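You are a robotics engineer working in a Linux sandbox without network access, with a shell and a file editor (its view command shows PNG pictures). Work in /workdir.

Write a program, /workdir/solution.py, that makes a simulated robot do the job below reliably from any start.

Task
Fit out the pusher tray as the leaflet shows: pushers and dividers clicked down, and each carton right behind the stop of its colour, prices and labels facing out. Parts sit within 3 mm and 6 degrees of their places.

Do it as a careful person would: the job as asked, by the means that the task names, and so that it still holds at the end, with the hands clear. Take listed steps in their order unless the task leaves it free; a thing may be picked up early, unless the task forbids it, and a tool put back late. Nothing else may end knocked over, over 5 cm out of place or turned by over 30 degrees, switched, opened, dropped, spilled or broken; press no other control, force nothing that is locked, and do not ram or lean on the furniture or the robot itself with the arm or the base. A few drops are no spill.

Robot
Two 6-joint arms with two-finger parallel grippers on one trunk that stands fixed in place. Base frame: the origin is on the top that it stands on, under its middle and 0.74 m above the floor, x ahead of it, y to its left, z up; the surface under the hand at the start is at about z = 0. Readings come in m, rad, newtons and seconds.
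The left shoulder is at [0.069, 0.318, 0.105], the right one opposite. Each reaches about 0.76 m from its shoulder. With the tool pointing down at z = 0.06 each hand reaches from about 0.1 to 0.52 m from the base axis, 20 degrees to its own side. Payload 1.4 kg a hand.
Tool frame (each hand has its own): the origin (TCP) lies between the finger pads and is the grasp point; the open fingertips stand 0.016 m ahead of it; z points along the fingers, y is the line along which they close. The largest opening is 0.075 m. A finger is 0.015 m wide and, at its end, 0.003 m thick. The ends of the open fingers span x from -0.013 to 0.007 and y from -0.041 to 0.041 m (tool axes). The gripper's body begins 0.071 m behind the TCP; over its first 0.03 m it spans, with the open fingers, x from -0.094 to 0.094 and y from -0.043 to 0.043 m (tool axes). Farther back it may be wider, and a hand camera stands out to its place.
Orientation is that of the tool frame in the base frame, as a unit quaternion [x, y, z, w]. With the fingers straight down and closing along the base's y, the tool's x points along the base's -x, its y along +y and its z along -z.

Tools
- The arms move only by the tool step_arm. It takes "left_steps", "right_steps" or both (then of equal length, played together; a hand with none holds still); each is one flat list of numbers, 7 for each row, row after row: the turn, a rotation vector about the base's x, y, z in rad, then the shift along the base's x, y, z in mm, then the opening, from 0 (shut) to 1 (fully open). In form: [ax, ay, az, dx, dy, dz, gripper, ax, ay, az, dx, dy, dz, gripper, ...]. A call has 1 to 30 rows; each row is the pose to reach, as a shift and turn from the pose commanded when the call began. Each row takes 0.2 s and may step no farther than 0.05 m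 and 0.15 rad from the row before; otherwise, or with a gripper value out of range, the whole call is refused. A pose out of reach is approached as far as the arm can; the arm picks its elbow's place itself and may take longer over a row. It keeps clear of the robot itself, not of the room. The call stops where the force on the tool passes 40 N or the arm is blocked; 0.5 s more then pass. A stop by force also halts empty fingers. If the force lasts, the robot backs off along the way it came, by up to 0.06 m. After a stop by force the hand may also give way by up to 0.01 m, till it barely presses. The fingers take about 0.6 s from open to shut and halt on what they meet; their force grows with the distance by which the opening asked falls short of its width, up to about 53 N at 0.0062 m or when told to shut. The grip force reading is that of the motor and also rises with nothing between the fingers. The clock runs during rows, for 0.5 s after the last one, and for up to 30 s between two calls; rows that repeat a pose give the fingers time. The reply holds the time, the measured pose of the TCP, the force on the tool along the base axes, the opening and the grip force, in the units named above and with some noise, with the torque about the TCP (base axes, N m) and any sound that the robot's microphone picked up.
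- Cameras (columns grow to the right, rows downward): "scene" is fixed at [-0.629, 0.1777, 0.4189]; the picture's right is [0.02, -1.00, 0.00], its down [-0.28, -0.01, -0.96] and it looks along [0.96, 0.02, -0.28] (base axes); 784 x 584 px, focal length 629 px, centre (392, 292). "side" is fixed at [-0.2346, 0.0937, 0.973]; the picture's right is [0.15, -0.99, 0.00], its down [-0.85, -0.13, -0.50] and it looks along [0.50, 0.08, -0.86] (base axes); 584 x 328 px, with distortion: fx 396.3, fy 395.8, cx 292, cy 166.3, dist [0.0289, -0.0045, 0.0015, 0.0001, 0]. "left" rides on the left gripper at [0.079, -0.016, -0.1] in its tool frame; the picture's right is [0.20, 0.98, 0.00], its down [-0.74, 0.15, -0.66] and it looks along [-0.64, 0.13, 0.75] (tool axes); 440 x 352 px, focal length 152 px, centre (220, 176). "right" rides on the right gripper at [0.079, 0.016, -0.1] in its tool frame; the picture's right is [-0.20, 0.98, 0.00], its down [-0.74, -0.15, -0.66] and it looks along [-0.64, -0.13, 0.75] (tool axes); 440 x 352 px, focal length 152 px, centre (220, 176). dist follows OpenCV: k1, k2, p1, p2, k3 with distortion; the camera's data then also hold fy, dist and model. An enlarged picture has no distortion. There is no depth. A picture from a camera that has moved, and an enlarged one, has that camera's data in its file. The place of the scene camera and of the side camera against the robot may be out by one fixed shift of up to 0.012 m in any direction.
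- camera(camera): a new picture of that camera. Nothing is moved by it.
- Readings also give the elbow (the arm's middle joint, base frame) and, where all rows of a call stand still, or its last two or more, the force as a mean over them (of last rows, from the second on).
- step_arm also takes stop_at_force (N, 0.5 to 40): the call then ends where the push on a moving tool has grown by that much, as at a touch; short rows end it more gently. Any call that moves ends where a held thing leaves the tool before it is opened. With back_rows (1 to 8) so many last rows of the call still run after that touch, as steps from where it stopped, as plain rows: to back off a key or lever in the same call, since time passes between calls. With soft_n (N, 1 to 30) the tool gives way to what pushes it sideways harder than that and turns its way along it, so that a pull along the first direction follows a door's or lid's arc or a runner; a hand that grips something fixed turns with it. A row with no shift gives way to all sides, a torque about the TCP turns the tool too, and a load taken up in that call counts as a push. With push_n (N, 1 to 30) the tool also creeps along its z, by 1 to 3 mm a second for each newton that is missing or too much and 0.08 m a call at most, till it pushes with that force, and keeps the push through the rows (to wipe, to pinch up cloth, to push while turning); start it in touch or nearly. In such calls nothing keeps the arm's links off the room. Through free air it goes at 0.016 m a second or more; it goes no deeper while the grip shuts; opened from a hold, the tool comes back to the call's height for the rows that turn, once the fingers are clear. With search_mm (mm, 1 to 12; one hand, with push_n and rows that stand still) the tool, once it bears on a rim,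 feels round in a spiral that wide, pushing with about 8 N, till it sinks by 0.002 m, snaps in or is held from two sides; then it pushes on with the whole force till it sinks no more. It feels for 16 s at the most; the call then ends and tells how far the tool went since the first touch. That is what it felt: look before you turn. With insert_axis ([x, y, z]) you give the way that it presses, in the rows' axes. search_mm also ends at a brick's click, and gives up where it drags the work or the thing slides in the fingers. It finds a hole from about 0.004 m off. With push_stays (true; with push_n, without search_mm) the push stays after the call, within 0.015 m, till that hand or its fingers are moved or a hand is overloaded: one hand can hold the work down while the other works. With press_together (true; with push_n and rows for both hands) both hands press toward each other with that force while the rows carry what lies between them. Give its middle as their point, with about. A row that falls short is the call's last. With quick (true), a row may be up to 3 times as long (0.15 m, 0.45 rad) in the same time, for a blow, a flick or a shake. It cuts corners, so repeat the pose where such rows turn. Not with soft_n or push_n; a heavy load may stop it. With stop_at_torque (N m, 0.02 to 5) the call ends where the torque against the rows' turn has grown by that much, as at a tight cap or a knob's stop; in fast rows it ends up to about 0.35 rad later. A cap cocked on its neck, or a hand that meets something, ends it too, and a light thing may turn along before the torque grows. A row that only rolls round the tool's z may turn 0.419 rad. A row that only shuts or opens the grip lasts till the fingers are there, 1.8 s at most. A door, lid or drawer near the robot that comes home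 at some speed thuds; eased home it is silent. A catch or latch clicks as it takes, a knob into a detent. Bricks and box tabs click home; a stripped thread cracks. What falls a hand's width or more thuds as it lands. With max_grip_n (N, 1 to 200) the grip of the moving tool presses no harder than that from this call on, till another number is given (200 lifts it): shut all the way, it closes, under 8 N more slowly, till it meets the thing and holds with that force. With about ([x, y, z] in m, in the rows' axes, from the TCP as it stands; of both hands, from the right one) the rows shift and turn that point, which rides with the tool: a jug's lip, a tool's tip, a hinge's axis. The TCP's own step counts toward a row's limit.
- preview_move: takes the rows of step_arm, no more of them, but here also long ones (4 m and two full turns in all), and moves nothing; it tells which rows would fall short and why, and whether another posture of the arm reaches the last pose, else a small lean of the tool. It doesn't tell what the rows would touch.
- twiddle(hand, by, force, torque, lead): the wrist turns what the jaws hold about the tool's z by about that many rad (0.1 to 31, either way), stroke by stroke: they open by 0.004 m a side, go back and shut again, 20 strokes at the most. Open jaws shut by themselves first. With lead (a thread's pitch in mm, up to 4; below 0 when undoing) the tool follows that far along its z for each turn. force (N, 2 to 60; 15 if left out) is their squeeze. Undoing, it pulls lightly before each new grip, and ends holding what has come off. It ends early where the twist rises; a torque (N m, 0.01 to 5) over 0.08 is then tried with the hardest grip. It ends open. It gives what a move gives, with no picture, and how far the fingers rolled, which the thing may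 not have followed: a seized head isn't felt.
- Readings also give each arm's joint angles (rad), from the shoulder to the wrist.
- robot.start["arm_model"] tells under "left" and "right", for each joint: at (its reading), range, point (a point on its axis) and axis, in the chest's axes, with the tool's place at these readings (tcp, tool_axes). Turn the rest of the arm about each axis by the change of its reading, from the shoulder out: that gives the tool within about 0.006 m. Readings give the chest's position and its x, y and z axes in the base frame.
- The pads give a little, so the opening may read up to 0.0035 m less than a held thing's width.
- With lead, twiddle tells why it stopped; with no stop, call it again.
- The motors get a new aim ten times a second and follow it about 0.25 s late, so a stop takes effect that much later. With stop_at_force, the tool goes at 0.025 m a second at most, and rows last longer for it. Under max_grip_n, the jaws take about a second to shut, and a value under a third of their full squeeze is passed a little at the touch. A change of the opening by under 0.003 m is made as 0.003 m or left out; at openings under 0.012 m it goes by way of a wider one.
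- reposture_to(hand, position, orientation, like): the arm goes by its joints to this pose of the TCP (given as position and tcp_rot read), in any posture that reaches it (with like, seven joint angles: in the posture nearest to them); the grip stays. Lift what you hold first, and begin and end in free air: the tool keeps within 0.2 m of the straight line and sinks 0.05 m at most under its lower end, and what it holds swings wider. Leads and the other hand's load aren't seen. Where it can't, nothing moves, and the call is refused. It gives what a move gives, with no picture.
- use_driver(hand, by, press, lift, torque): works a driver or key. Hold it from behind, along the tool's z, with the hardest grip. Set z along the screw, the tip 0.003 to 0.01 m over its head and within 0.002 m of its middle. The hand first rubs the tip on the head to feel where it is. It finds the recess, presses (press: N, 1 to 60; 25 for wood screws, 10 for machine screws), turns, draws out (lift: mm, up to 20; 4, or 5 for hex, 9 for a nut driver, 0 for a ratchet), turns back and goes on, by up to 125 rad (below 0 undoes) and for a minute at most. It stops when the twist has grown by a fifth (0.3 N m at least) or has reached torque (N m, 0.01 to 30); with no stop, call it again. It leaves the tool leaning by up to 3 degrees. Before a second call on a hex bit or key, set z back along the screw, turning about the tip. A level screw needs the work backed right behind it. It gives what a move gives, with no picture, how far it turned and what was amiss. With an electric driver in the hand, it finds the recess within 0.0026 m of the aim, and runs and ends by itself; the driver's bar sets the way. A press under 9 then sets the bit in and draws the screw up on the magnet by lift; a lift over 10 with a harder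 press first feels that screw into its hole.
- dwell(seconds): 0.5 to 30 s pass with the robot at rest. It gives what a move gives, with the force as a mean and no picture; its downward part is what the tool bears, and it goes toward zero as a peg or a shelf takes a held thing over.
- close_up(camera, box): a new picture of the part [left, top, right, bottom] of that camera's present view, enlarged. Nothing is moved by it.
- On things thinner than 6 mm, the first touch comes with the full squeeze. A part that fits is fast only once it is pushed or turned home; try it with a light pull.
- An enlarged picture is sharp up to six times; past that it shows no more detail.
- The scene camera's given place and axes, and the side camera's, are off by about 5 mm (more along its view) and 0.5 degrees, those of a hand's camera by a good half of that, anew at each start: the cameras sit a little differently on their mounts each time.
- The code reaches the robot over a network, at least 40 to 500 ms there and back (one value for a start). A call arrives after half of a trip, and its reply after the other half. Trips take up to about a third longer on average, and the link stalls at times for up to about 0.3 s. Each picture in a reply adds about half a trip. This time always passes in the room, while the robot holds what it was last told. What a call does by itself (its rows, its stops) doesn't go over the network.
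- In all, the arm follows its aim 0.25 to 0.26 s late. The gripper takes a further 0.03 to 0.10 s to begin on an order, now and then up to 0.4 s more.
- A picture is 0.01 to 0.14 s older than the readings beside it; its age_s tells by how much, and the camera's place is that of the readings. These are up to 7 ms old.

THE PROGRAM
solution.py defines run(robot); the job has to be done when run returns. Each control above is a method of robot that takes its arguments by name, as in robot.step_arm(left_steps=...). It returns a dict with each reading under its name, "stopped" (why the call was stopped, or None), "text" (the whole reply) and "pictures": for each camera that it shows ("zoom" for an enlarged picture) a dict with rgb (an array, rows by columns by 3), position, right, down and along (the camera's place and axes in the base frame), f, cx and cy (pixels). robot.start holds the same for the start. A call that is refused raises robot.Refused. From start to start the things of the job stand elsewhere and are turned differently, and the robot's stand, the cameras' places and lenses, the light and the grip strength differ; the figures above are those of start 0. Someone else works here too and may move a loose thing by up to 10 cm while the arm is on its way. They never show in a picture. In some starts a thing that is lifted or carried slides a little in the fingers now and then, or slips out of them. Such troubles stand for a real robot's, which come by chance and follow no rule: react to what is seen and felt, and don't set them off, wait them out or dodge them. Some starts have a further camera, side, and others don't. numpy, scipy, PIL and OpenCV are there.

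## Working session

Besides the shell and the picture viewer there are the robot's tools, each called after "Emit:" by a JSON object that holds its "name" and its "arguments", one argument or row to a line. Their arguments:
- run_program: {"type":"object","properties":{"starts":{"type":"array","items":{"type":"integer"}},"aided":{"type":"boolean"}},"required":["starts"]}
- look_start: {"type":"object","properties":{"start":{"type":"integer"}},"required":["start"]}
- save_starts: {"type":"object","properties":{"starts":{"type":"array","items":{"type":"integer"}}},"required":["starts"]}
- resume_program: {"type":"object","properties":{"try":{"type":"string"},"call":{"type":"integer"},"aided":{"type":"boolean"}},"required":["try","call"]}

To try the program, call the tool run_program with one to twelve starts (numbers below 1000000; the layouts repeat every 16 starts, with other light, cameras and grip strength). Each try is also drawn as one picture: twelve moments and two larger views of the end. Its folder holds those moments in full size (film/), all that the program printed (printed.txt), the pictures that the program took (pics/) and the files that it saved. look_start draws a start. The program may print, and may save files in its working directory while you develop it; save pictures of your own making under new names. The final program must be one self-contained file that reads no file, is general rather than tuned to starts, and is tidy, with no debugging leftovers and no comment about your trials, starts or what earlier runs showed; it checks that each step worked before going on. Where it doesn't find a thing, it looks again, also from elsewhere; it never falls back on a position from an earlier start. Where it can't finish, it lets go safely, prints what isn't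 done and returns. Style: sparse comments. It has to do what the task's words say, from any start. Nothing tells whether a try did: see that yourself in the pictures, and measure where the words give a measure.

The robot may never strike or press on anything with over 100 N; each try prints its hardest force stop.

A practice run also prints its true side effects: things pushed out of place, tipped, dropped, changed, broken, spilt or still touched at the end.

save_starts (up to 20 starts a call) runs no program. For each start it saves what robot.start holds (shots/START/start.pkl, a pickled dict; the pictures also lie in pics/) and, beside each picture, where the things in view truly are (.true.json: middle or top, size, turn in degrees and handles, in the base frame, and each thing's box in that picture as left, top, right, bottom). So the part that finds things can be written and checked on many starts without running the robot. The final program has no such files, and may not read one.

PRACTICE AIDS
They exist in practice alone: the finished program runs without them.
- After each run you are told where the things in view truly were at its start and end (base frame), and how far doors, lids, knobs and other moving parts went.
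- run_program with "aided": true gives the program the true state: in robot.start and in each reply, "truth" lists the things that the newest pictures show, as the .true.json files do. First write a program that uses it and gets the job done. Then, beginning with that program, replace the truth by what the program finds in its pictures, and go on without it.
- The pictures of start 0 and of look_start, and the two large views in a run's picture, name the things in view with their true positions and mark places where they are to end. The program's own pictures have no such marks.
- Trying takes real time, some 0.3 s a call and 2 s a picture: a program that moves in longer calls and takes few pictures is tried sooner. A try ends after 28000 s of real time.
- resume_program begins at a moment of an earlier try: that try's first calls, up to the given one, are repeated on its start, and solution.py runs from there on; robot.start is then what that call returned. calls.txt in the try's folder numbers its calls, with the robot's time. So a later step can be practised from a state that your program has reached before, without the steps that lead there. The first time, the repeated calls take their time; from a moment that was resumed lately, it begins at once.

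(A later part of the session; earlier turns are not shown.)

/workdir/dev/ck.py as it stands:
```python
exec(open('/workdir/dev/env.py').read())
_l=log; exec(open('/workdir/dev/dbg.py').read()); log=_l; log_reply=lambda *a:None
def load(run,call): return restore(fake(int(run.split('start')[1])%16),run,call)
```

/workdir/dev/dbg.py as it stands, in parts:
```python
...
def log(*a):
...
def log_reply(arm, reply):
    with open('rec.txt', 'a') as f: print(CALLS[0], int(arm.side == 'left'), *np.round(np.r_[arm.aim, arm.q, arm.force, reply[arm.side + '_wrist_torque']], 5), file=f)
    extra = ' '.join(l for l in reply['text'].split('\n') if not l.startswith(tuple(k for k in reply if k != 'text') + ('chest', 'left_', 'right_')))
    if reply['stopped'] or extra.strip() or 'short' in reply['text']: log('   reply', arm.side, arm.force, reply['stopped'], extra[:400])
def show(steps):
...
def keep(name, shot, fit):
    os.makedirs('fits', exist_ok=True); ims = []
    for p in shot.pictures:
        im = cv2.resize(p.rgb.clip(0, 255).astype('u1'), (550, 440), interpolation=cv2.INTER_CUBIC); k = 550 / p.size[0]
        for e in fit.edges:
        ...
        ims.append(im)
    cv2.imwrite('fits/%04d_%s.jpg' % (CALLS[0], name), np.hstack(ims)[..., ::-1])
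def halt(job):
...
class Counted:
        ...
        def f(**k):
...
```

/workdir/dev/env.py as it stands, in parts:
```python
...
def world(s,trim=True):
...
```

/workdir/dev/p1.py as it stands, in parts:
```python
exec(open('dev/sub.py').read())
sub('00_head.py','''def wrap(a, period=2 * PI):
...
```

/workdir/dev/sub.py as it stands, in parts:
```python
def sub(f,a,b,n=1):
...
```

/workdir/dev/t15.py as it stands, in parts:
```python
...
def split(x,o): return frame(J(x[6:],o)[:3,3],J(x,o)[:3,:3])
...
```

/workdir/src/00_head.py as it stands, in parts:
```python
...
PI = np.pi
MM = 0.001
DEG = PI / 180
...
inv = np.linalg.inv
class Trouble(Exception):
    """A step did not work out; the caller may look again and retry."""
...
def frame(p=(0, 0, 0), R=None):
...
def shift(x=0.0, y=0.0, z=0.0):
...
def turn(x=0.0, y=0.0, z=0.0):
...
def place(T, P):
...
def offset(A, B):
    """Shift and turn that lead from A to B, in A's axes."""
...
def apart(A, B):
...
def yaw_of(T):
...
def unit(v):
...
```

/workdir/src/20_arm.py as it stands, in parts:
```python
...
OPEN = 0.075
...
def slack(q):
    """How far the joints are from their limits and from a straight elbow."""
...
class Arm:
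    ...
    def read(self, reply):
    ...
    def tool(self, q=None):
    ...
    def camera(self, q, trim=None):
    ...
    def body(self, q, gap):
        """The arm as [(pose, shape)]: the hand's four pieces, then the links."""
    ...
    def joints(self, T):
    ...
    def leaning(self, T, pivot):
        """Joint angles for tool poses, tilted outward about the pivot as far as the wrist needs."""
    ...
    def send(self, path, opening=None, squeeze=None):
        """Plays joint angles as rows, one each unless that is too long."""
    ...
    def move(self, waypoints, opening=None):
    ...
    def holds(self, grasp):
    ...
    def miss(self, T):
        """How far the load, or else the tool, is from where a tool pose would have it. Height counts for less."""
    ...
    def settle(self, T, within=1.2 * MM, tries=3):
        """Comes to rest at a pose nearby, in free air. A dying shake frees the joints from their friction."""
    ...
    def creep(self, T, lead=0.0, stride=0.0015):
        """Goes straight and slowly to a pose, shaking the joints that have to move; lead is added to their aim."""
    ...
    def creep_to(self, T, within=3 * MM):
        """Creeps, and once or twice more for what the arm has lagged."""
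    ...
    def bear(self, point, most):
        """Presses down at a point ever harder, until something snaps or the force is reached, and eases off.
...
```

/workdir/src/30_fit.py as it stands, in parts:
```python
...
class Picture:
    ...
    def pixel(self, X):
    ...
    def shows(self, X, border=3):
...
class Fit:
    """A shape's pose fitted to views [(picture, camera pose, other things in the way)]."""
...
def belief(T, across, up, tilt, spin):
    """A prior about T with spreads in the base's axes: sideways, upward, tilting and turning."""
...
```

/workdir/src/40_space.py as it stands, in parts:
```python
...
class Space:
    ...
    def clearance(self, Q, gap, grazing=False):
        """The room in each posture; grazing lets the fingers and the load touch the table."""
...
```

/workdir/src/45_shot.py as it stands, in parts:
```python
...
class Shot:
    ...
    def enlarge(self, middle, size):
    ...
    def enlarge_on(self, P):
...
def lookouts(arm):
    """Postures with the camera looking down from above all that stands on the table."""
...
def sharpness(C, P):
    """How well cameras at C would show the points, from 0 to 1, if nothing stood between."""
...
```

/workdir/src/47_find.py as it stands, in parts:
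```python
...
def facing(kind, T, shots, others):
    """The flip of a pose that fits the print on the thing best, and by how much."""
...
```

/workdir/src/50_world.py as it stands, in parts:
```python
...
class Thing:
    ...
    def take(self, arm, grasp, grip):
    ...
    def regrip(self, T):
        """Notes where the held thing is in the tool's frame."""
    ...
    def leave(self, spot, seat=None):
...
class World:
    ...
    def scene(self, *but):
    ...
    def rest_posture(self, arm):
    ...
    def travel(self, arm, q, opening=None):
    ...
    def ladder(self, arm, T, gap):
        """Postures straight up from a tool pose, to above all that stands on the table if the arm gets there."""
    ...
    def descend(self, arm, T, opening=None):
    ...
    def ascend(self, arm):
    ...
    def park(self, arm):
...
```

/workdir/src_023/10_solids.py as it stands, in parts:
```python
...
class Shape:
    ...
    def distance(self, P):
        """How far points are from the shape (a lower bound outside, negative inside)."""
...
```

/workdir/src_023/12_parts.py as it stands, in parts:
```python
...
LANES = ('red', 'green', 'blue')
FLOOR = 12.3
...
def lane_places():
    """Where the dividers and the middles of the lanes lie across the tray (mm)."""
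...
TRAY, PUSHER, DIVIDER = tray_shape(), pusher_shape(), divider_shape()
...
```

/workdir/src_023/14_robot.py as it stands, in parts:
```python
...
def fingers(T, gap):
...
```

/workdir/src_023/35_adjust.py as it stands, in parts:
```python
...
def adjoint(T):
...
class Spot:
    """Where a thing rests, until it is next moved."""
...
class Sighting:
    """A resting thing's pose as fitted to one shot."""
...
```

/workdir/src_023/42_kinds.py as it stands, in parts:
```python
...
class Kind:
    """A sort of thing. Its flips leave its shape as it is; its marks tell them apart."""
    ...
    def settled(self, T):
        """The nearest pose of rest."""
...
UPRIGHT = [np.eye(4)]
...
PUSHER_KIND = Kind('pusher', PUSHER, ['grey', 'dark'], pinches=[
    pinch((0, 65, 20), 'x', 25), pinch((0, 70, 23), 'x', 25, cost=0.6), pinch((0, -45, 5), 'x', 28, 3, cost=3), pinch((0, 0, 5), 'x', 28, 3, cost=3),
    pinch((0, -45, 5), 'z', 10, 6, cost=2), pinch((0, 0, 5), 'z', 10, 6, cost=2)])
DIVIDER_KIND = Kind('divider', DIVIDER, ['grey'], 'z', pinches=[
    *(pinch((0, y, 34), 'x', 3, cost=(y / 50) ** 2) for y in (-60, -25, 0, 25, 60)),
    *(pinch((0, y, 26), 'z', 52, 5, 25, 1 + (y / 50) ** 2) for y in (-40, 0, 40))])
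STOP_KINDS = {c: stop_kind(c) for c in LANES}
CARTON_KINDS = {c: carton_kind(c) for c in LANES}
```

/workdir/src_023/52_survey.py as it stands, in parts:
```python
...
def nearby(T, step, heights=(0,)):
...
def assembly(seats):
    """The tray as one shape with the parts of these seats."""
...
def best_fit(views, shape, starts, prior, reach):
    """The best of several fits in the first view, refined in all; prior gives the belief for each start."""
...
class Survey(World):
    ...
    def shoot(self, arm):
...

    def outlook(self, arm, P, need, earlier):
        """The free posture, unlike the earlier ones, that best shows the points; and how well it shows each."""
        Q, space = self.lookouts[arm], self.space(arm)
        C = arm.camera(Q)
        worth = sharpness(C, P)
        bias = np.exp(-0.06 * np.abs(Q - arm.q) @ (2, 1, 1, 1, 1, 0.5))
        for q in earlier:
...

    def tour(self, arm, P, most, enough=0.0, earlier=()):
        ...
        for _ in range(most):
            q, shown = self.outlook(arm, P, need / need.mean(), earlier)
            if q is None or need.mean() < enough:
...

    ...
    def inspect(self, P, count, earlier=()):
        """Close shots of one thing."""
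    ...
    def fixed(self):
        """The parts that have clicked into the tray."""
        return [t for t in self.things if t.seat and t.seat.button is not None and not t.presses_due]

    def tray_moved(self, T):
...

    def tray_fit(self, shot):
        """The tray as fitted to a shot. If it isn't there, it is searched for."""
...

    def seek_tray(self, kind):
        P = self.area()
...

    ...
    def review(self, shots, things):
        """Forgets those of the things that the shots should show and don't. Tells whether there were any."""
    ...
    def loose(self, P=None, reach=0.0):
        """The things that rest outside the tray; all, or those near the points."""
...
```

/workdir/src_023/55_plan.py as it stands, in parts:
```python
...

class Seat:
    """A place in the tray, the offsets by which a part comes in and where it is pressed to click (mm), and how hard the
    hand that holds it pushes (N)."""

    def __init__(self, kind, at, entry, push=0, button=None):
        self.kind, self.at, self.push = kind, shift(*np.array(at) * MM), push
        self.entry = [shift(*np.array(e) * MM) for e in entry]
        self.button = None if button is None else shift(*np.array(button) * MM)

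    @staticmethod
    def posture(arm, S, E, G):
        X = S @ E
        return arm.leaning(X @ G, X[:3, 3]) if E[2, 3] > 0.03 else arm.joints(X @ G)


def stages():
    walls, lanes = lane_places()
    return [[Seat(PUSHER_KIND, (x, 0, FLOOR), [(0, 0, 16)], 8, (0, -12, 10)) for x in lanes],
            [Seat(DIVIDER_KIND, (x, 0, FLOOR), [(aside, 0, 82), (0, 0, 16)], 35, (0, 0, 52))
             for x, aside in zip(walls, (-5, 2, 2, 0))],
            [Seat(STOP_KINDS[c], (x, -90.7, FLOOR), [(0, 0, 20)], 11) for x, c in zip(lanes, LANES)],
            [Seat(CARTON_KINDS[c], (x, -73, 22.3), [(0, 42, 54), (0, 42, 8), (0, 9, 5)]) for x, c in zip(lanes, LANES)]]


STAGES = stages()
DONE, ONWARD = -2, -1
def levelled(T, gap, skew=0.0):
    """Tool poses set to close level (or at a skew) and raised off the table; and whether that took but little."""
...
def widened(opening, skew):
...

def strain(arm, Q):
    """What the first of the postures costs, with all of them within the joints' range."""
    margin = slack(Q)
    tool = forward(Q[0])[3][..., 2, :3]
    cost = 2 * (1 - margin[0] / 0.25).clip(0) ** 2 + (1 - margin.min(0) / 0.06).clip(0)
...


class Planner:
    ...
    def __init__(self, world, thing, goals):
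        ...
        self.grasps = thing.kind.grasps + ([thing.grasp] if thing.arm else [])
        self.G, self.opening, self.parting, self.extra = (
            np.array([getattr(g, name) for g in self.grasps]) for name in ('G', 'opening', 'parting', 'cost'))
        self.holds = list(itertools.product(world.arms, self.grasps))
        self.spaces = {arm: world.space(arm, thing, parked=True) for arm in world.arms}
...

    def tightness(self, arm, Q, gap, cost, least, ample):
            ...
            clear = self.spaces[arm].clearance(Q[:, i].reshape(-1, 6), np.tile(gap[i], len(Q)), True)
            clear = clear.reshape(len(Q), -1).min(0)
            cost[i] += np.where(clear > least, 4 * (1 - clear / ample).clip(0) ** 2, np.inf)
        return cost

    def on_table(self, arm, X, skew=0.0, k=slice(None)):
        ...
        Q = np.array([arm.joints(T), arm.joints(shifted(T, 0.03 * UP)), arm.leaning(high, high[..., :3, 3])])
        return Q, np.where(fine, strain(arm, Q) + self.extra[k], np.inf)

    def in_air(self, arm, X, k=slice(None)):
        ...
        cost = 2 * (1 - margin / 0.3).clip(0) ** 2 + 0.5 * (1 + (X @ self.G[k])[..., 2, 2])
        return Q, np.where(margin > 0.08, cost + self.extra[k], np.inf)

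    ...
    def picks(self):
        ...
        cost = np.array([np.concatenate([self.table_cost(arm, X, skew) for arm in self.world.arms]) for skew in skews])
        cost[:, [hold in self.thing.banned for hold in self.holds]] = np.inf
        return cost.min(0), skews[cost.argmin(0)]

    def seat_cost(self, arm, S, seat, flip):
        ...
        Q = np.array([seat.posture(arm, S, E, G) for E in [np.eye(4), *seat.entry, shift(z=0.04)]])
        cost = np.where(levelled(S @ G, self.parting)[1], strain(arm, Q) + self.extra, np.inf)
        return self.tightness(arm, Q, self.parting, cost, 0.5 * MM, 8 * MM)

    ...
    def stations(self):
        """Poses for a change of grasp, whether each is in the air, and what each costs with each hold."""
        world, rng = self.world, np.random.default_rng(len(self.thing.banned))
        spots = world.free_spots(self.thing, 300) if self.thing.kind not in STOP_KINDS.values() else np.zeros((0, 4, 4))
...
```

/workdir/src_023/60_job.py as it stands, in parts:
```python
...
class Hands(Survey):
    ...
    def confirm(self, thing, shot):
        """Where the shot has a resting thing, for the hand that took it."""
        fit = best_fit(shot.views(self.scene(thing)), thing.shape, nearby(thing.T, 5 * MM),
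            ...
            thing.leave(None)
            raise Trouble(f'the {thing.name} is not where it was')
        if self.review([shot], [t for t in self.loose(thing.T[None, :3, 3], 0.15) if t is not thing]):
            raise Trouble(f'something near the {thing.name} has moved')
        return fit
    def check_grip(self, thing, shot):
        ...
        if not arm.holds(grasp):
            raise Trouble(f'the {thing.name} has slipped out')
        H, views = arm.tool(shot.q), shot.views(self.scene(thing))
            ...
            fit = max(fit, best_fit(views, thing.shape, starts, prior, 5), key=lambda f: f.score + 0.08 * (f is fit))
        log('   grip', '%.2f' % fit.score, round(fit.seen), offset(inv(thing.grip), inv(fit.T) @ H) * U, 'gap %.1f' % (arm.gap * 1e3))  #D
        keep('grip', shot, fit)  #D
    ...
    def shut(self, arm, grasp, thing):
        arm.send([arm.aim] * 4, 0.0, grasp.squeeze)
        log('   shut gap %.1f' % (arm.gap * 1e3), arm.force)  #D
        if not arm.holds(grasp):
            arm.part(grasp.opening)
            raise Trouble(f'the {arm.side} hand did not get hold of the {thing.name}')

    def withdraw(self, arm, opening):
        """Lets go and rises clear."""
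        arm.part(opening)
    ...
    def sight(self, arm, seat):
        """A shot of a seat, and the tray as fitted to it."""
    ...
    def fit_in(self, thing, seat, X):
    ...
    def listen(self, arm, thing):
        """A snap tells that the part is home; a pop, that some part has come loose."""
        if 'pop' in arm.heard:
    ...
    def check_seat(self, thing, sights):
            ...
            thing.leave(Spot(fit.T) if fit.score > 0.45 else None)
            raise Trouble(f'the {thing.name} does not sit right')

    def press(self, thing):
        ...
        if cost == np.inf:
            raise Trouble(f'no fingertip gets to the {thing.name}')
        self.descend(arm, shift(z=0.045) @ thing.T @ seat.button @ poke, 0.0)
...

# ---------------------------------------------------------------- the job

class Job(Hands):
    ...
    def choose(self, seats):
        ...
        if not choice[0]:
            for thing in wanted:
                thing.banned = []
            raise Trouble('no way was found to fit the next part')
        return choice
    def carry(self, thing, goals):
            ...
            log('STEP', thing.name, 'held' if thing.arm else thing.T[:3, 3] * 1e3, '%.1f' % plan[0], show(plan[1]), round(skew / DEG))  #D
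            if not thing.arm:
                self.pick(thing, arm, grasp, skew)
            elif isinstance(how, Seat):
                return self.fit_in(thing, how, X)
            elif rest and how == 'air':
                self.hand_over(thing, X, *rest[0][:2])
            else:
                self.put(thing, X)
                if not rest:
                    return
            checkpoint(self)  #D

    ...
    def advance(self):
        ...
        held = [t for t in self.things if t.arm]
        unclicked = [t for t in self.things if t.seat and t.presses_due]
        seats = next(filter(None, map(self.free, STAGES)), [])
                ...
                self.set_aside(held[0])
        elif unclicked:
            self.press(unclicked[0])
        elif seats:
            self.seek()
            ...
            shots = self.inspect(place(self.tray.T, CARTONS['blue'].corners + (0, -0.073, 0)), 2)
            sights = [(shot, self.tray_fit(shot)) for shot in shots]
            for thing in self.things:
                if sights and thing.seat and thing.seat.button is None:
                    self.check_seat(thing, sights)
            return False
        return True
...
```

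```bash
cd /workdir; cat > dev/p2.py <<'E'
exec(open('dev/sub.py').read())
s=open('src/55_plan.py').read()
a=s.index('class Seat:'); b=s.index('STAGES = stages()')
s=s[:a]+'''class Seat:
    """A place in the tray, the offsets by which a part comes in, the height up to which it has to stay upright and the
    points where it is pressed to click (mm); and how hard the hand that holds it pushes (N)."""

    def __init__(self, kind, at, entry, push=0, buttons=(), upright=30):
        self.kind, self.at, self.push, self.upright = kind, shift(*np.array(at) * MM), push, upright * MM
        self.entry, self.buttons = ([shift(*np.array(p) * MM) for p in points] for points in (entry, buttons))

    def posture(self, arm, S, E, G):
        X = S @ E
        return arm.leaning(X @ G, X[:3, 3]) if E[2, 3] > self.upright else arm.joints(X @ G)


def stages():
    walls, lanes = lane_places()
    return [[Seat(PUSHER_KIND, (x, 0, FLOOR), [(0, 0, 16)], 8, [(0, -12, 10), (0, -68, 10), (0, 67, 34), (0, -12, 10)])
             for x in lanes],
            [Seat(DIVIDER_KIND, (x, 0, FLOOR), [(aside, 0, 82), (0, 0, 16)], 35, [(0, y, 52) for y in (0, -62, 62, 0)])
             for x, aside in zip(walls, (-5, 2, 2, 0))],
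            [Seat(STOP_KINDS[c], (x, -90.7, FLOOR), [(0, 0, 21)], 11) for x, c in zip(lanes, LANES)],
            [Seat(CARTON_KINDS[c], (x, -73, 22.3), [(0, 30, 49), (0, 30, 34), (0, 0.3, 6)], upright=50)
             for x, c in zip(lanes, LANES)]]


'''+s[b:]
open('src/55_plan.py','w').write(s)
sub('55_plan.py','''def strain(arm, Q):
    """What the first of the postures costs, with all of them within the joints' range."""
    margin = slack(Q)
''','''def strain(arm, Q, grace=0.0):
    """What the first of the postures costs, with all of them within the joints' range."""
    margin = slack(Q) + grace
''')
sub('55_plan.py','''        self.G, self.opening, self.parting, self.extra = (
            np.array([getattr(g, name) for g in self.grasps]) for name in ('G', 'opening', 'parting', 'cost'))
''','''        self.G, self.opening, self.parting, cost = (
            np.array([getattr(g, name) for g in self.grasps]) for name in ('G', 'opening', 'parting', 'cost'))
        self.grace = np.array([bool(thing.arm) and g is thing.grasp for g in self.grasps])
        self.extra = {arm: cost.copy() for arm in world.arms}
        for arm, grasp in thing.failed_holds:
            D = inv(grasp.G) @ self.G
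            self.extra[arm] += 2.0 * (np.linalg.norm(D[:, :3, 3], axis=1) < 0.012) * (D.trace(0, 1, 2) > 3.96)
''')
sub('55_plan.py','''            clear = clear.reshape(len(Q), -1).min(0)
''','''            clear = clear.reshape(len(Q), -1).min(0) + 2 * MM * self.grace[i]
''')
sub('55_plan.py','strain(arm, Q) + self.extra[k], np.inf)','strain(arm, Q) + self.extra[arm][k], np.inf)')
sub('55_plan.py','cost + self.extra[k], np.inf)','cost + self.extra[arm][k], np.inf)')
sub('55_plan.py','strain(arm, Q) + self.extra, np.inf)','strain(arm, Q, 0.02 * self.grace) + self.extra[arm], np.inf)')
sub('55_plan.py','''        cost[:, [hold in self.thing.banned for hold in self.holds]] = np.inf
''','')
sub('55_plan.py','len(self.thing.banned)','len(self.thing.failed_holds)')

sub('52_survey.py','''    def outlook(self, arm, P, need, earlier):
        """The free posture, unlike the earlier ones, that best shows the points; and how well it shows each."""
        Q, space = self.lookouts[arm], self.space(arm)
        C = arm.camera(Q)
        worth = sharpness(C, P)
''','''    def outlook(self, space, P, need, earlier=(), normal=None):
        """The free posture, unlike the earlier ones, that best shows the points; and how well it shows each.

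        With a normal, the points are on a face that is to be seen squarely."""
        arm, Q = space.arm, self.lookouts[space.arm]
        C = arm.camera(Q)
        worth = sharpness(C, P) * (1 if normal is None else (unit(C[:, None, :3, 3] - P) @ normal) ** 2)
''')
sub('52_survey.py','self.outlook(arm, P, need / need.mean(), earlier)','self.outlook(self.space(arm), P, need / need.mean(), earlier)')
sub('52_survey.py','''        """The parts that have clicked into the tray."""
        return [t for t in self.things if t.seat and t.seat.button is not None and not t.presses_due]
''','''        return [t for t in self.things if t.clicked]
''')
s=open('src/52_survey.py').read()
a=s.index('    def tray_fit(self'); b=s.index('    def seek_tray')
s=s[:a]+'''    def tray_seen(self, shot, order=1):
        """The tray as fitted to a shot, beginning with its first or its last picture."""
        T, fixed = self.tray.T, self.fixed()
        views, shape = shot.views(self.scene(self.tray, *fixed))[::order], assembly(tuple(t.seat for t in fixed))
        fit = best_fit(views, shape, nearby(T, 3 * MM), lambda S: belief(S, 0.004, 0.003, 0.01, 0.01), 3.5)
        if fit.score < 0.5:
            starts = [S @ turn(z=a * DEG) for S in nearby(T, 8 * MM) for a in (-3, 0, 3)]
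            fit = max(fit, best_fit(views, shape, starts, lambda S: belief(S, 0.008, 0.003, 0.01, 0.04), 6), key=lambda f: f.score)
        log('   tray', shot.arm.side, '%.2f' % fit.score, round(fit.seen), offset(T, fit.T) * U)  #D
        keep('tray', shot, fit)  #D
        return fit

    def tray_fit(self, shot):
        """Where the tray is for the hand that took the shot. If it isn't there, it is searched for."""
        T, fit = self.tray.T, self.tray_seen(shot)
        if fit.score < 0.36:
            self.seek_tray(Kind('tray', assembly(tuple(t.seat for t in self.fixed())), ['dark', 'grey'], rests=UPRIGHT))
            raise Trouble('the tray was not where it had been')
        if np.linalg.norm((fit.T - T)[:2, 3]) > 4 * MM or abs(yaw_of(inv(T) @ fit.T)) > 0.9 * DEG:
            self.tray_moved(fit.T)
        self.sightings.append(Sighting(shot, self.tray.spot, fit))
        return fit.T

    def aligned(self, shots, T):
        """Those of the shots that show the tray well, with their cameras shifted so that it is at T."""
        fits = [self.tray_seen(shot, -1) for shot in shots]
        for shot, fit in zip(shots, fits):
            shot.correction = T @ inv(fit.T) @ shot.correction
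        return [shot for shot, fit in zip(shots, fits) if fit.score > 0.45]

'''+s[b:]
open('src/52_survey.py','w').write(s)
E
python3 dev/p2.py
cat > src/60_hands.py <<'E'
# ---------------------------------------------------------------- handling the parts

POKES = np.array([turn(z=yaw * DEG) @ turn(y=tilt * DEG) @ turn(z=roll * DEG) @ turn(x=PI) @ shift(0.002, 0, -0.016)
                  for yaw in range(0, 360, 30) for tilt in (0, 15, 30, 45) for roll in (0, 90, 180, 270)])


class Hands(Survey):
    """The single steps: pick up, put down, hand over and press home."""

    def look_at(self, arm, thing):
        shot = self.shoot(arm)
        shot.enlarge_on(place(thing.T, thing.shape.corners))
        return shot

    def confirm(self, thing, shot):
        """Where the shot has a resting thing, for the hand that took it."""
        fit = best_fit(shot.views(self.scene(thing))[::-1], thing.shape, nearby(thing.T, 5 * MM),
                       lambda S: belief(S, 0.006, 0.002, 0.012, 0.06), 5)
        log('   confirm', thing.name, '%.2f' % fit.score, round(fit.seen), offset(thing.T, fit.T) * U)  #D
        keep('confirm', shot, fit)  #D
        if fit.score < 0.4:
            thing.leave(None)
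            raise Trouble(f'the {thing.name} is not where it was')
        if self.review([shot], [t for t in self.loose(thing.T[None, :3, 3], 0.15) if t is not thing]):
            raise Trouble(f'something near the {thing.name} has moved')
        return fit

    def check_grip(self, thing, shots):
        """Fits a held thing, which may have slid between the pads. Tells by how much it has."""
        arm, before = thing.arm, thing.T
        if not arm.holds(thing.grasp):
            raise Trouble(f'the {thing.name} has slipped out')
        H, views = arm.tool(), [view for shot in shots for view in shot.views(self.scene(thing))][::-1]

        def prior(T):
            A = adjoint(inv(H) @ T)
            return T, A.T @ np.diag(np.array([0.003, 0.0015, 0.003, 0.012, 0.04, 0.012]) ** -2) @ A

        fit = Fit(views, thing.shape, before, prior(before), (3.5, 2.5, 2, 1.5, 1, 0.7))
        if fit.score < max(0.55, thing.match - 0.12):
            starts = [H @ shift(x * MM, 0, z * MM) @ turn(y=a * DEG) @ thing.grip
                      for x in (-7, 0, 7) for z in (-6, 0, 6, 12) for a in (0, -8, 8, -17, 17, -28, 28)]
            other = best_fit(views, thing.shape, starts, prior, 5)
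            fit = other if other.score > max(fit.score + 0.1, 0.5) else fit
        log('   grip', '%.2f' % fit.score, round(fit.seen), offset(inv(thing.grip), inv(fit.T) @ H) * U, 'gap %.1f' % (arm.gap * 1e3))  #D
        keep('grip', shots, fit)  #D
        thing.match = fit.score
        thing.regrip(inv(H) @ (fit.T if fit.score > 0.35 else before))
        return thing.kind.distance(before, thing.T)

    def shut(self, arm, grasp, thing):
        arm.send([arm.aim] * 4, 0.0, grasp.squeeze)
        log('   shut gap %.1f' % (arm.gap * 1e3), arm.force)  #D
        if not arm.holds(grasp):
            arm.part(grasp.opening)
            raise Trouble(f'the {arm.side} hand did not get hold of the {thing.name}')

    def withdraw(self, arm, opening):
        """Lets go and rises clear."""
        arm.part(opening)
        arm.creep(shift(z=0.03) @ arm.tool(), stride=0.003)

    def pick(self, thing, arm, grasp, skew):
        opening = widened(grasp.opening, skew)
        self.descend(arm, shift(z=0.07) @ levelled(thing.T @ grasp.G, opening, skew)[0], opening)
        shot = self.look_at(arm, thing)
        fit = self.confirm(thing, shot)
        self.sightings.append(Sighting(shot, thing.spot, fit))
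        X = fit.T @ grasp.G
        T = levelled(X, opening, skew)[0]
        arm.settle(shift(z=0.03) @ T, 3 * MM, 2)
        arm.creep_to(T)
        self.shut(arm, grasp, thing)
        in_tray = TRAY.distance(place(inv(self.tray.T) @ thing.T, thing.shape.corners)).min() < 5 * MM
        thing.home = thing.home if in_tray else thing.T
        raised = (arm.tool() - X)[2, 3] * (not skew)
        thing.take(arm, grasp, inv(shift(z=raised) @ X) @ fit.T)
        arm.creep(shift(z=0.05 if in_tray else 0.022) @ arm.tool(), stride=0.002)
        self.ascend(arm)
        self.check_grip(thing, [self.look_at(arm, thing)])

    def put(self, thing, X):
        """Puts a thing down, unless it has slid so far that this has to be planned anew."""
        arm = thing.arm
        self.descend(arm, shift(z=0.05) @ X @ inv(thing.grip))
        if self.check_grip(thing, [self.look_at(arm, thing)]) > 8 * MM:
            return
        T = X @ inv(thing.grip)
        arm.settle(shift(z=0.02) @ T, 4 * MM, 1)
        arm.creep_to(shift(z=0.004) @ T)
        arm.creep(shift(z=-0.004) @ T, 0.5 * (arm.aim - arm.q))
        opening = thing.grasp.opening
        thing.leave(Spot(thing.kind.settled(thing.T)))
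        self.withdraw(arm, opening)
        self.ascend(arm)

    def hand_over(self, thing, X, taker, grasp):
        giver = thing.arm
        self.park(taker)
        self.travel(giver, giver.joints(X @ inv(thing.grip)))
        giver.settle(X @ inv(thing.grip), 4 * MM, 1)
        if self.check_grip(thing, [self.look_at(giver, thing)]) > 8 * MM:
            return
        self.travel(taker, taker.joints(thing.T @ grasp.G @ shift(z=-0.07)), grasp.opening)
        shot = self.look_at(taker, thing)
        fit = best_fit(shot.views(self.scene(thing))[::-1], thing.shape, nearby(thing.T, 6 * MM, (-6 * MM, 0, 6 * MM)),
                       lambda S: belief(S, 0.006, 0.006, 0.025, 0.025), 5)
        log('   offered', '%.2f' % fit.score, round(fit.seen), offset(thing.T, fit.T) * U)  #D
        keep('offered', shot, fit)  #D
        T = (fit.T if fit.score > 0.35 else thing.T) @ grasp.G
        try:
            taker.settle(T @ shift(z=-0.035), 2.5 * MM)
            taker.creep_to(T, 2 * MM)
            self.shut(taker, grasp, thing)
        except Trouble:
            taker.creep(T @ shift(z=-0.07), stride=0.004)
            raise
        opening = thing.grasp.opening
        thing.take(taker, grasp, inv(grasp.G))
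        giver.part(opening)
        giver.creep(giver.tool() @ shift(z=-0.07), stride=0.004)
        self.check_grip(thing, [self.look_at(taker, thing)])
        self.travel(giver, self.rest_posture(giver))

    def seat_shot(self, arm, seat):
        shot, long = self.shoot(arm), seat.kind.shape.radius > 0.08
        for P in place(inv(shot.C) @ self.tray.T @ seat.at, [(0, -0.085, 0.01), (0, 0.085, 0.01)] if long else [(0, 0, 0.025)]):
            if shot.wide.shows(P, 10) and shot.wide.pixel(P)[1] < 0.68 * shot.wide.size[1]:
                shot.enlarge(shot.wide.pixel(P), shot.wide.size / (3 if long else 2.5))
        return shot

    def listen(self, arm, thing):
        """A snap tells that the part is home; a pop, that some part has come loose."""
        if 'pop' in arm.heard:
            for part in self.fixed():
                part.presses_due = part.seat.buttons[:1]
        if arm.snapped and thing.seat.buttons:
            thing.presses_due, thing.clicked = [], True
        arm.heard = set()

    def misfit(self, thing, shots):
        """None if the part sits right in shots that are aligned with the tray; else its fit."""
        S, middle = thing.T, frame(thing.shape.middle)
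        starts = [S @ shift(0, y, z) for y, z in ((0, 0), (0.005, 0), (0.01, 0), (-0.004, 0), (0, 0.005), (0, 0.01))]
        views = [view for shot in shots for view in shot.views(self.scene(thing))][::-1]
        seated = Fit(views, thing.shape, S, belief(S, 0.003, 0.001, 0.015, 0.03), (2.5, 2, 1.5, 1, 0.7))
        fit = best_fit(views, thing.shape, starts, lambda T: belief(T, 0.003, 0.002, 0.04, 0.04), 4) if views else seated
        fit = fit if fit.score > seated.score + 0.1 else seated
        off = offset(S @ middle, fit.T @ middle)
        log('   seated?', thing.name, '%.2f' % seated.score, '%.2f' % fit.score, round(fit.seen), off * U)  #D
        keep('seated', shots, fit)  #D
        near = np.linalg.norm(off[:3]) < (5 if thing.seat.buttons else 2.3) * MM and np.linalg.norm(off[3:]) < 4.5 * DEG
        return None if fit.seen < 25 or near and fit.score > 0.3 else fit

    def check_seat(self, thing, shots):
        """A part counts as loose again if it doesn't sit right, also with a further look."""
        fit = self.misfit(thing, shots)
        if fit and len(shots) < 2:
            fit = self.misfit(thing, shots + self.aligned(self.inspect(place(thing.T, thing.shape.corners), 1), self.tray.T))
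        if fit:
            thing.leave(Spot(fit.T) if fit.score > 0.45 else None)
            raise Trouble(f'the {thing.name} does not sit right')

    def poke(self, thing, button):
        """The arm and the pose of its shut fingers for pressing on a part."""
        pokes, options = POKES[np.abs(POKES[:, 0, 0]) > 0.98] if thing.kind is DIVIDER_KIND else POKES, []
        for arm in self.arms:
            Q = np.array([arm.joints(shift(z=z) @ thing.T @ button @ pokes) for z in (0, 0.014, 0.04)])
            cost, space = strain(arm, Q) + 0.4 * np.abs(Q[0] - arm.q).sum(1), self.space(arm, parked=True)
            options += [(cost[i], arm, button @ pokes[i]) for i in np.argsort(cost)[:60]
                        if cost[i] < np.inf and space.clearance(Q[1:, i], 0.0).min() > 0.007]
        if not options:
            raise Trouble(f'no fingertip gets to the {thing.name}')
        return min(options, key=lambda option: option[0])[1:]

    def press(self, thing):
        """Presses a part home, at the next of its buttons."""
        button, *thing.presses_due = thing.presses_due
        arm, poke = self.poke(thing, button)
        self.descend(arm, shift(z=0.045) @ thing.T @ poke, 0.0)
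        shot = self.seat_shot(arm, thing.seat)
        tray = self.tray_fit(shot)
        S, shot.correction = tray @ thing.seat.at, self.tray.T @ inv(tray)
        if not thing.clicked:
            self.check_seat(thing, [shot])
        if apart(arm.tool(), S @ poke)[0] > 0.06:
            self.descend(arm, shift(z=0.045) @ S @ poke, 0.0)
        arm.heard = set()
        arm.settle(shift(z=0.014) @ S @ poke, 2.5 * MM, 2)
        arm.creep(shift(z=-0.002) @ S @ poke)
        arm.bear((S @ button)[:3, 3], 36)
        self.listen(arm, thing)
        arm.creep(shift(z=0.03) @ S @ poke, stride=0.004)
        self.ascend(arm)


class Fitting:
    """Brings a held part into its seat by sight. A small part is watched by the other hand's camera as well."""

    PROBES = [(0, 0), (0, 0), (0.9, 0), (-0.9, 0), (0, 1.2), (0, -1.2), (0.9, -1.2), (-0.9, 1.2)]

    def __init__(self, hands, thing, seat, X):
        self.hands, self.thing, self.seat, self.arm = hands, thing, seat, thing.arm
        self.S, self.watcher = hands.tray.T @ seat.at, None
        self.flip = inv(self.S) @ X

    def posture(self, E):
        return self.seat.posture(self.arm, self.S, E, self.flip @ inv(self.thing.grip))

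    def over(self, E):
        return self.arm.tool(self.posture(E))

    def post_watcher(self):
        hands, corners = self.hands, self.thing.shape.corners
        space = hands.space(hands.other(self.arm))
        space.obstacles += self.arm.body(self.posture(np.eye(4)), OPEN)
        P = np.vstack([place(T, corners) for T in (self.S @ self.seat.entry[0], self.S @ self.seat.entry[-1])])
        q, _ = hands.outlook(space, P, np.ones(len(P)), normal=self.S[:3, 1])
        if q is not None:
            with suppress(NoWay):
                hands.travel(space.arm, q, OPEN)
                self.watcher = space.arm

    def shots(self):
        """What both cameras see, as the holding hand has the tray."""
        hands, shot = self.hands, self.hands.seat_shot(self.arm, self.seat)
        tray = hands.tray_fit(shot)
        self.S = tray @ self.seat.at
        return [shot] + hands.aligned([hands.look_at(self.watcher, self.thing)] if self.watcher else [], tray)

    def look(self):
        """Finds the seat and the part anew. Tells how far the part has slid in the fingers."""
        thing, shots = self.thing, self.shots()
        slid = self.hands.check_grip(thing, shots)
        if thing.kind.marks and thing.match > 0.5:
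            flip, margin = facing(thing.kind, thing.T, shots, self.hands.scene(thing))
            log('   facing', flip is thing.kind.flips[0], round(margin, 1))  #D
            if margin > 3 and flip is not thing.kind.flips[0]:
                thing.regrip(thing.grip @ flip)
                raise Trouble(f'the {thing.name} is the wrong way round')
        return slid

    def line_up(self, E, within):
        self.arm.settle(self.over(E), 2.5 * MM, 2)
        for _ in range(2):
            self.look()
            if self.arm.miss(self.over(E)) > within:
                self.arm.settle(self.over(E), within)
            if self.seat.push or self.arm.miss(self.over(E)) < within:
                break

    def thread(self):
        """Brings a carton's foot in between the dividers, and on to just over its place."""
        above, between, last = self.seat.entry
        for _ in range(4):
            self.line_up(above, 1.3 * MM)
            self.arm.creep(self.over(between))
            if self.look() < 3.5 * MM and apart(self.arm.tool(), self.over(between))[0] < 7 * MM:
                self.arm.creep_to(self.over(last @ shift(0, 0.003, 0.002)), 5 * MM)
                return self.line_up(last, 1.0 * MM)
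            self.arm.creep(self.over(above))
        raise Trouble(f'the {self.thing.name} does not go in')

    def insert(self):
        """Lowers the part into its slots. If it lands on a rim, it is tried again a little to the side."""
        arm, (*before, last) = self.arm, self.seat.entry
        for E in before:
            self.line_up(E, 2 * MM)
            arm.creep_to(self.over(last))
        for x, y in self.PROBES:
            probe = shift(x * MM, y * MM)
            self.line_up(probe @ last, 1.2 * MM)
            T = self.over(probe)
            for depth in (0.001, 0.005):
                arm.creep(shift(z=-depth) @ T)
                height = (arm.tool() - T)[2, 3]
                log('   lower', depth, (arm.tool() - T)[:3, 3] * 1e3, offset(T, arm.tool())[3:] / DEG, arm.force, arm.heard)  #D
                if height < 4.5 * MM:
                    return
                if height > 6.5 * MM:
                    break
            arm.creep(self.over(last))
        arm.creep(self.over(self.seat.entry[0]))
        raise Trouble(f'the {self.thing.name} does not go in')

    def run(self):
        hands, thing, seat, arm = self.hands, self.thing, self.seat, self.arm
        hands.descend(arm, self.over(shift(z=0.025) @ seat.entry[0]))
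        if not seat.buttons:
            self.post_watcher()
        self.look()
        arm.heard = set()
        if seat.push:
            self.insert()
            if not arm.snapped:
                arm.bear(arm.tool()[:3, 3], seat.push)
        else:
            self.thread()
        opening = thing.grasp.parting
        thing.leave(hands.tray.spot, seat)
        thing.presses_due = seat.buttons
        hands.listen(arm, thing)
        hands.withdraw(arm, opening)
        if not seat.buttons:
            arm.move(hands.ladder(arm, arm.tool(arm.aim), arm.gap)[:3])
            shots = self.shots()
            for shot in shots:
                shot.correction = thing.T @ inv(self.S) @ shot.correction
            hands.check_seat(thing, shots)
        hands.ascend(arm)


E
python3 - <<'E'
s=open('/workdir/src/60_job.py').read()
s=s[s.index('# ---------------------------------------------------------------- the job'):]
open('/workdir/src/70_job.py','w').write(s)
import os; os.remove('/workdir/src/60_job.py')
exec(open('/workdir/dev/sub.py').read())
sub('70_job.py','''            for thing in wanted:
                thing.banned = []
''','')
sub('70_job.py','''            if not thing.arm:
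                self.pick(thing, arm, grasp, skew)
            elif isinstance(how, Seat):
                return self.fit_in(thing, how, X)
            elif rest and how == 'air':
                self.hand_over(thing, X, *rest[0][:2])
            else:
                self.put(thing, X)
                if not rest:
                    return
''','''            hold = rest[0][:2] if thing.arm and how == 'air' else (arm, grasp)
            try:
                if not thing.arm:
                    self.pick(thing, arm, grasp, skew)
                elif isinstance(how, Seat):
                    return Fitting(self, thing, how, X).run()
                elif how == 'air':
                    self.hand_over(thing, X, *hold)
                else:
                    self.put(thing, X)
            except Trouble:
                thing.failed_holds += [hold] * (thing.T is not None)
                raise
            if not (rest or thing.arm):
                return
''')
sub('70_job.py',"            hold = rest[0][:2] if thing.arm and how == 'air' else (arm, grasp)\n","            hold = rest[0][:2] if thing.arm and rest and how == 'air' else (arm, grasp)\n")
sub('70_job.py',"                elif how == 'air':","                elif rest and how == 'air':")
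sub('70_job.py',"if t.seat and t.presses_due]","if t.seat and t.seat.buttons and (t.presses_due or not t.clicked)]")
sub('70_job.py','''        elif unclicked:
            self.press(unclicked[0])
''','''        elif unclicked and unclicked[0].presses_due:
            self.press(unclicked[0])
        elif unclicked:
            unclicked[0].leave(Spot(unclicked[0].T))
            raise Trouble(f'the {unclicked[0].name} does not click')
''')
sub('70_job.py','''            sights = [(shot, self.tray_fit(shot)) for shot in shots]
            for thing in self.things:
                if sights and thing.seat and thing.seat.button is None:
                    self.check_seat(thing, sights)
''','''            shots = self.aligned(shots, self.tray.T)
            for thing in self.things:
                if thing.seat and not thing.seat.buttons:
                    self.check_seat(thing, shots)
''')
sub('/workdir/dev/dbg.py','''    for p in shot.pictures:
''','''    for p in [p for s in (shot if isinstance(shot, list) else [shot]) for p in s.pictures]:
''')
sub('/workdir/dev/dbg.py',"    cv2.imwrite('fits/%04d_%s.jpg' % (CALLS[0], name), np.hstack(ims)[..., ::-1])","    if ims: cv2.imwrite('fits/%04d_%s%d.jpg' % (CALLS[0], name, len(os.listdir('fits'))), np.hstack(ims)[..., ::-1])")
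sub('/workdir/dev/dbg.py',"reply['stopped'], extra[:400])","reply['stopped'], extra[:400], ' '.join(l for l in reply['text'].split('\\n') if 'reach' in l)[:300])")
sub('/workdir/dev/dbg.py',"or 'short' in reply['text']","or 'short' in reply['text'] or 'reach' in reply['text']")
E
dev/b.sh "MAXTROUBLE=8"; (time python3 dev/t35.py 8 9 10 11 12 13 14) > /tmp/a1.txt 2>&1 & (time python3 dev/t35.py 15 0 1 2 3 4 6 7 5) > /tmp/a2.txt 2>&1; wait; cat /tmp/a1.txt /tmp/a2.txt
```

```text
undefined {} attrs {'PROBES', 'CELL'}
unused ['persistent_id', 'persistent_load']
2343 solution.py
== 8  pp 0.9  l;  pp 0.9  l;  pp 4.2  r[0,69,27 w25 t30]table l[0,65,28 w25 t0];  dd 1.0  l;  dd 1.0  l;  dd 1.1  l;  dd 1.0  l;  gs 0.6  l;  rs 1.4  l;  bs 1.0  l;  bc 0.1  l;  gc 0.5  l;  rc 1.0  l; 6s
== 9  pp 0.9  l;  pp 4.9  r[0,63,28 w25 t15]table l[0,63,28 w25 t15];  pp 3.9  r[0,65,28 w25 t0]table l[0,63,28 w25 t15];  dd 1.8  l;  dd 2.0  l;  dd 4.3 skew24 l;  dd 15.9  l[10,-46,26 w52 t90]air r[0,6,40 w3 t45]table l[0,-27,42 w3 t15];  bs 0.6  l;  gs 0.6  l;  rs 1.4  l;  bc 0.0  l;  rc 1.0  l;  gc 3.5  l[-0,0,85 w30 t0]table l[2,0,85 w30 t15]; 14s
== 10  pp 0.9  l;  pp 1.7  r;  pp 8.6  r[0,0,18 w28 t0];  dd 1.0  l;  dd 1.0  l;  dd 1.6  l;  dd 1.0  l;  gs 0.6  l;  bs 0.7  l;  rs 1.4  l;  gc 0.0  l;  bc 0.8  r;  rc 8.8  r[16,0,81 w30 t60]table l[-0,0,85 w30 t0]; 13s
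== 11  pp 0.9  l;  pp 0.9  l;  pp 0.9  l;  dd 1.1  l;  dd 1.1  l;  dd 1.9 skew12 l;  dd 3.2 skew24 l;  bs 0.6  l;  gs 0.8  l;  rs 1.4  l;  gc 0.1  l;  bc 0.8  l;  rc 1.9  l; 3s
== 12  pp 0.9  l;  pp 4.0  r[0,65,28 w25 t0]table l[0,63,28 w25 t15];  pp 3.9  r[0,65,28 w25 t0]table l[0,63,28 w25 t15];  dd 1.9  l;  dd 2.2 skew12 l;  dd 4.1 skew36 l;  dd 15.6  l[11,-43,26 w52 t90]air r[0,29,41 w3 t30]table l[0,27,42 w3 t15];  bs 0.6  l;  rs 1.4  l;  gs 1.7  l;  rc 0.1  l;  gc 0.1  l;  bc 0.0  l; 16s
== 13  pp 0.9  l;  pp 0.9  l;  pp 5.2  r[0,69,27 w25 t30]table l[0,65,28 w25 t0];  dd 1.0  l;  dd 1.0  l;  dd 1.0  l;  dd 1.0  l;  gs 0.6  l;  bs 0.8  l;  rs 1.4  l;  bc 0.2  l;  gc 0.9  l;  rc 1.5  l; 6s
== 14  pp 1.3  l;  pp 3.9  r[0,65,28 w25 t0]table l[0,63,28 w25 t15];  gc 0.0  l;MOVED  pp 4.0  r[0,65,28 w25 t0]table l[0,63,28 w25 t15];  dd 1.9  l;  dd 2.4  l;  dd 2.2 skew12 l;  dd 6.7 skew12 l[0,-66,40 w3 t45];  bs 0.6  l;  gs 0.6  l;  rs 1.4  l;  bc 0.3  l;  rc 1.4  l;  gc 3.5  l[-0,0,85 w30 t0]table l[2,0,85 w30 t15]; 15s

real	1m15.412s
user	1m15.910s
sys	0m1.096s
== 15  pp 1.2  l;  pp 0.9  l;  pp 3.9  r[0,65,28 w25 t0]table l[0,65,28 w25 t0];  dd 1.3  l;  dd 1.3  l;  dd 3.1  l;  dd 5.1  l[0,58,42 w3 t15];  rs 2.4  l;  STUCK ['green stop', 'blue stop'];  rc 2.5  l;  gc 3.4  r;  bc 5.3  l[-0,0,85 w30 t0]table r[6,0,83 w30 t45]; 46s
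== 0  pp 0.9  l;  pp 3.3  r;  pp 4.3  r[0,63,28 w25 t15]table l[0,65,28 w25 t0];  dd 1.0  l;  dd 1.3  l;  dd 1.4  l;  dd 3.9 skew36 l;  bs 0.6  l;  gs 0.6  l;  rs 1.4  l;  gc 0.0  l;  rc 0.3  l;  bc 0.3  l; 8s
== 1  pp 0.9  l;  pp 0.9  l;  pp 3.9  r[0,67,28 w25 t15]table l[0,65,28 w25 t0];  dd 1.0  l;  dd 1.0  l;  dd 1.0  l;  dd 1.4  l;  gs 0.6  l;  bs 0.6  l;  rs 1.4  l;  bc 0.0  l;  rc 0.3  l;  gc 0.8  l; 6s
== 2  pp 0.9  l;  pp 0.9  l;  pp 3.9  r[0,65,28 w25 t0]table l[0,65,28 w25 t0];  dd 1.4  l;  dd 2.2 skew12 l;  dd 2.2 skew12 l;  dd 3.7 skew-36 l;  bs 0.6  l;  gs 0.6  l;  rs 1.4  l;  bc 0.3  l;  rc 0.5  l;  gc 4.5  l[0,0,56 w52 t0]table l[2,0,85 w30 t15]; 9s
== 3  pp 0.9  l;  pp 3.2  r;  pp 5.1  l[0,67,28 w25 t15]table l[0,63,28 w25 t15];  dd 1.0  l;  dd 2.5  l;  dd 3.2 skew24 l;  dd 9.6  l[11,3,26 w52 t90]air r[0,27,42 w3 t15];  bs 0.6  l;  gs 0.7  l;  rs 1.4  l;  gc 0.0  l;  bc 0.2  l;  rc 3.3  r[-0,0,85 w30 t0]table l[-0,0,56 w30 t0]; 19s
== 4  pp 0.9  l;  pp 1.7  l;  pp 5.1  r[0,63,28 w25 t15]table l[0,63,28 w25 t15];  dd 2.1  l;  dd 2.8  l;  dd 3.2 skew24 l;  dd 3.8 skew12 l;  bs 0.6  l;  gs 0.6  l;  rs 1.4  l;  bc 0.3  l;  rc 1.0  l;  gc 3.5  l[-0,0,85 w30 t0]table l[2,0,85 w30 t15]; 9s
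== 6  pp 0.9  l;  pp 0.9  l;  pp 4.2  l[0,67,28 w25 t15]table l[0,63,28 w25 t15];  dd 1.1  l;  dd 2.4 skew12 l;  dd 2.3 skew12 l;  dd 2.9  l;  bs 0.6  l;  rs 1.4  l;  gs 1.6  l;  bc 0.0  l;  gc 0.1  l;  rc 2.8  l; 6s
== 7  pp 1.1  r;  pp 4.3  r[0,63,28 w25 t15]table l[0,65,28 w25 t0];  pp 10.4  l[0,-48,18 w28 t15]table l[0,65,28 w25 t0];  dd 1.0  l;  dd 1.0  l;  dd 1.0  l;  dd 1.0  l;  rs 2.4  l;  bs 3.7  l;  gs 5.2  l[-3,0,49 w4 t15];  gc 0.0  l;  bc 2.6  l;  rc 2.7  l; 16s
== 5  pp 1.1  l;  pp 1.4  l;  pp 2.8  l;  dd 1.0  l;  dd 1.3  l;  dd 1.3  l;  dd 1.3  l;  gc 0.0  l;MOVED  rs 3.7  l;  bs 16.9  l[-0,0,42 w4 t0]air r[8,0,10 w4 t90]air l[-21,0,42 w4 t0];  STUCK ['green stop'];  gc 0.2  l;  bc 0.2  l;  rc 1.1  l; 26s

real	2m25.707s
user	2m28.775s
sys	0m1.582s
```

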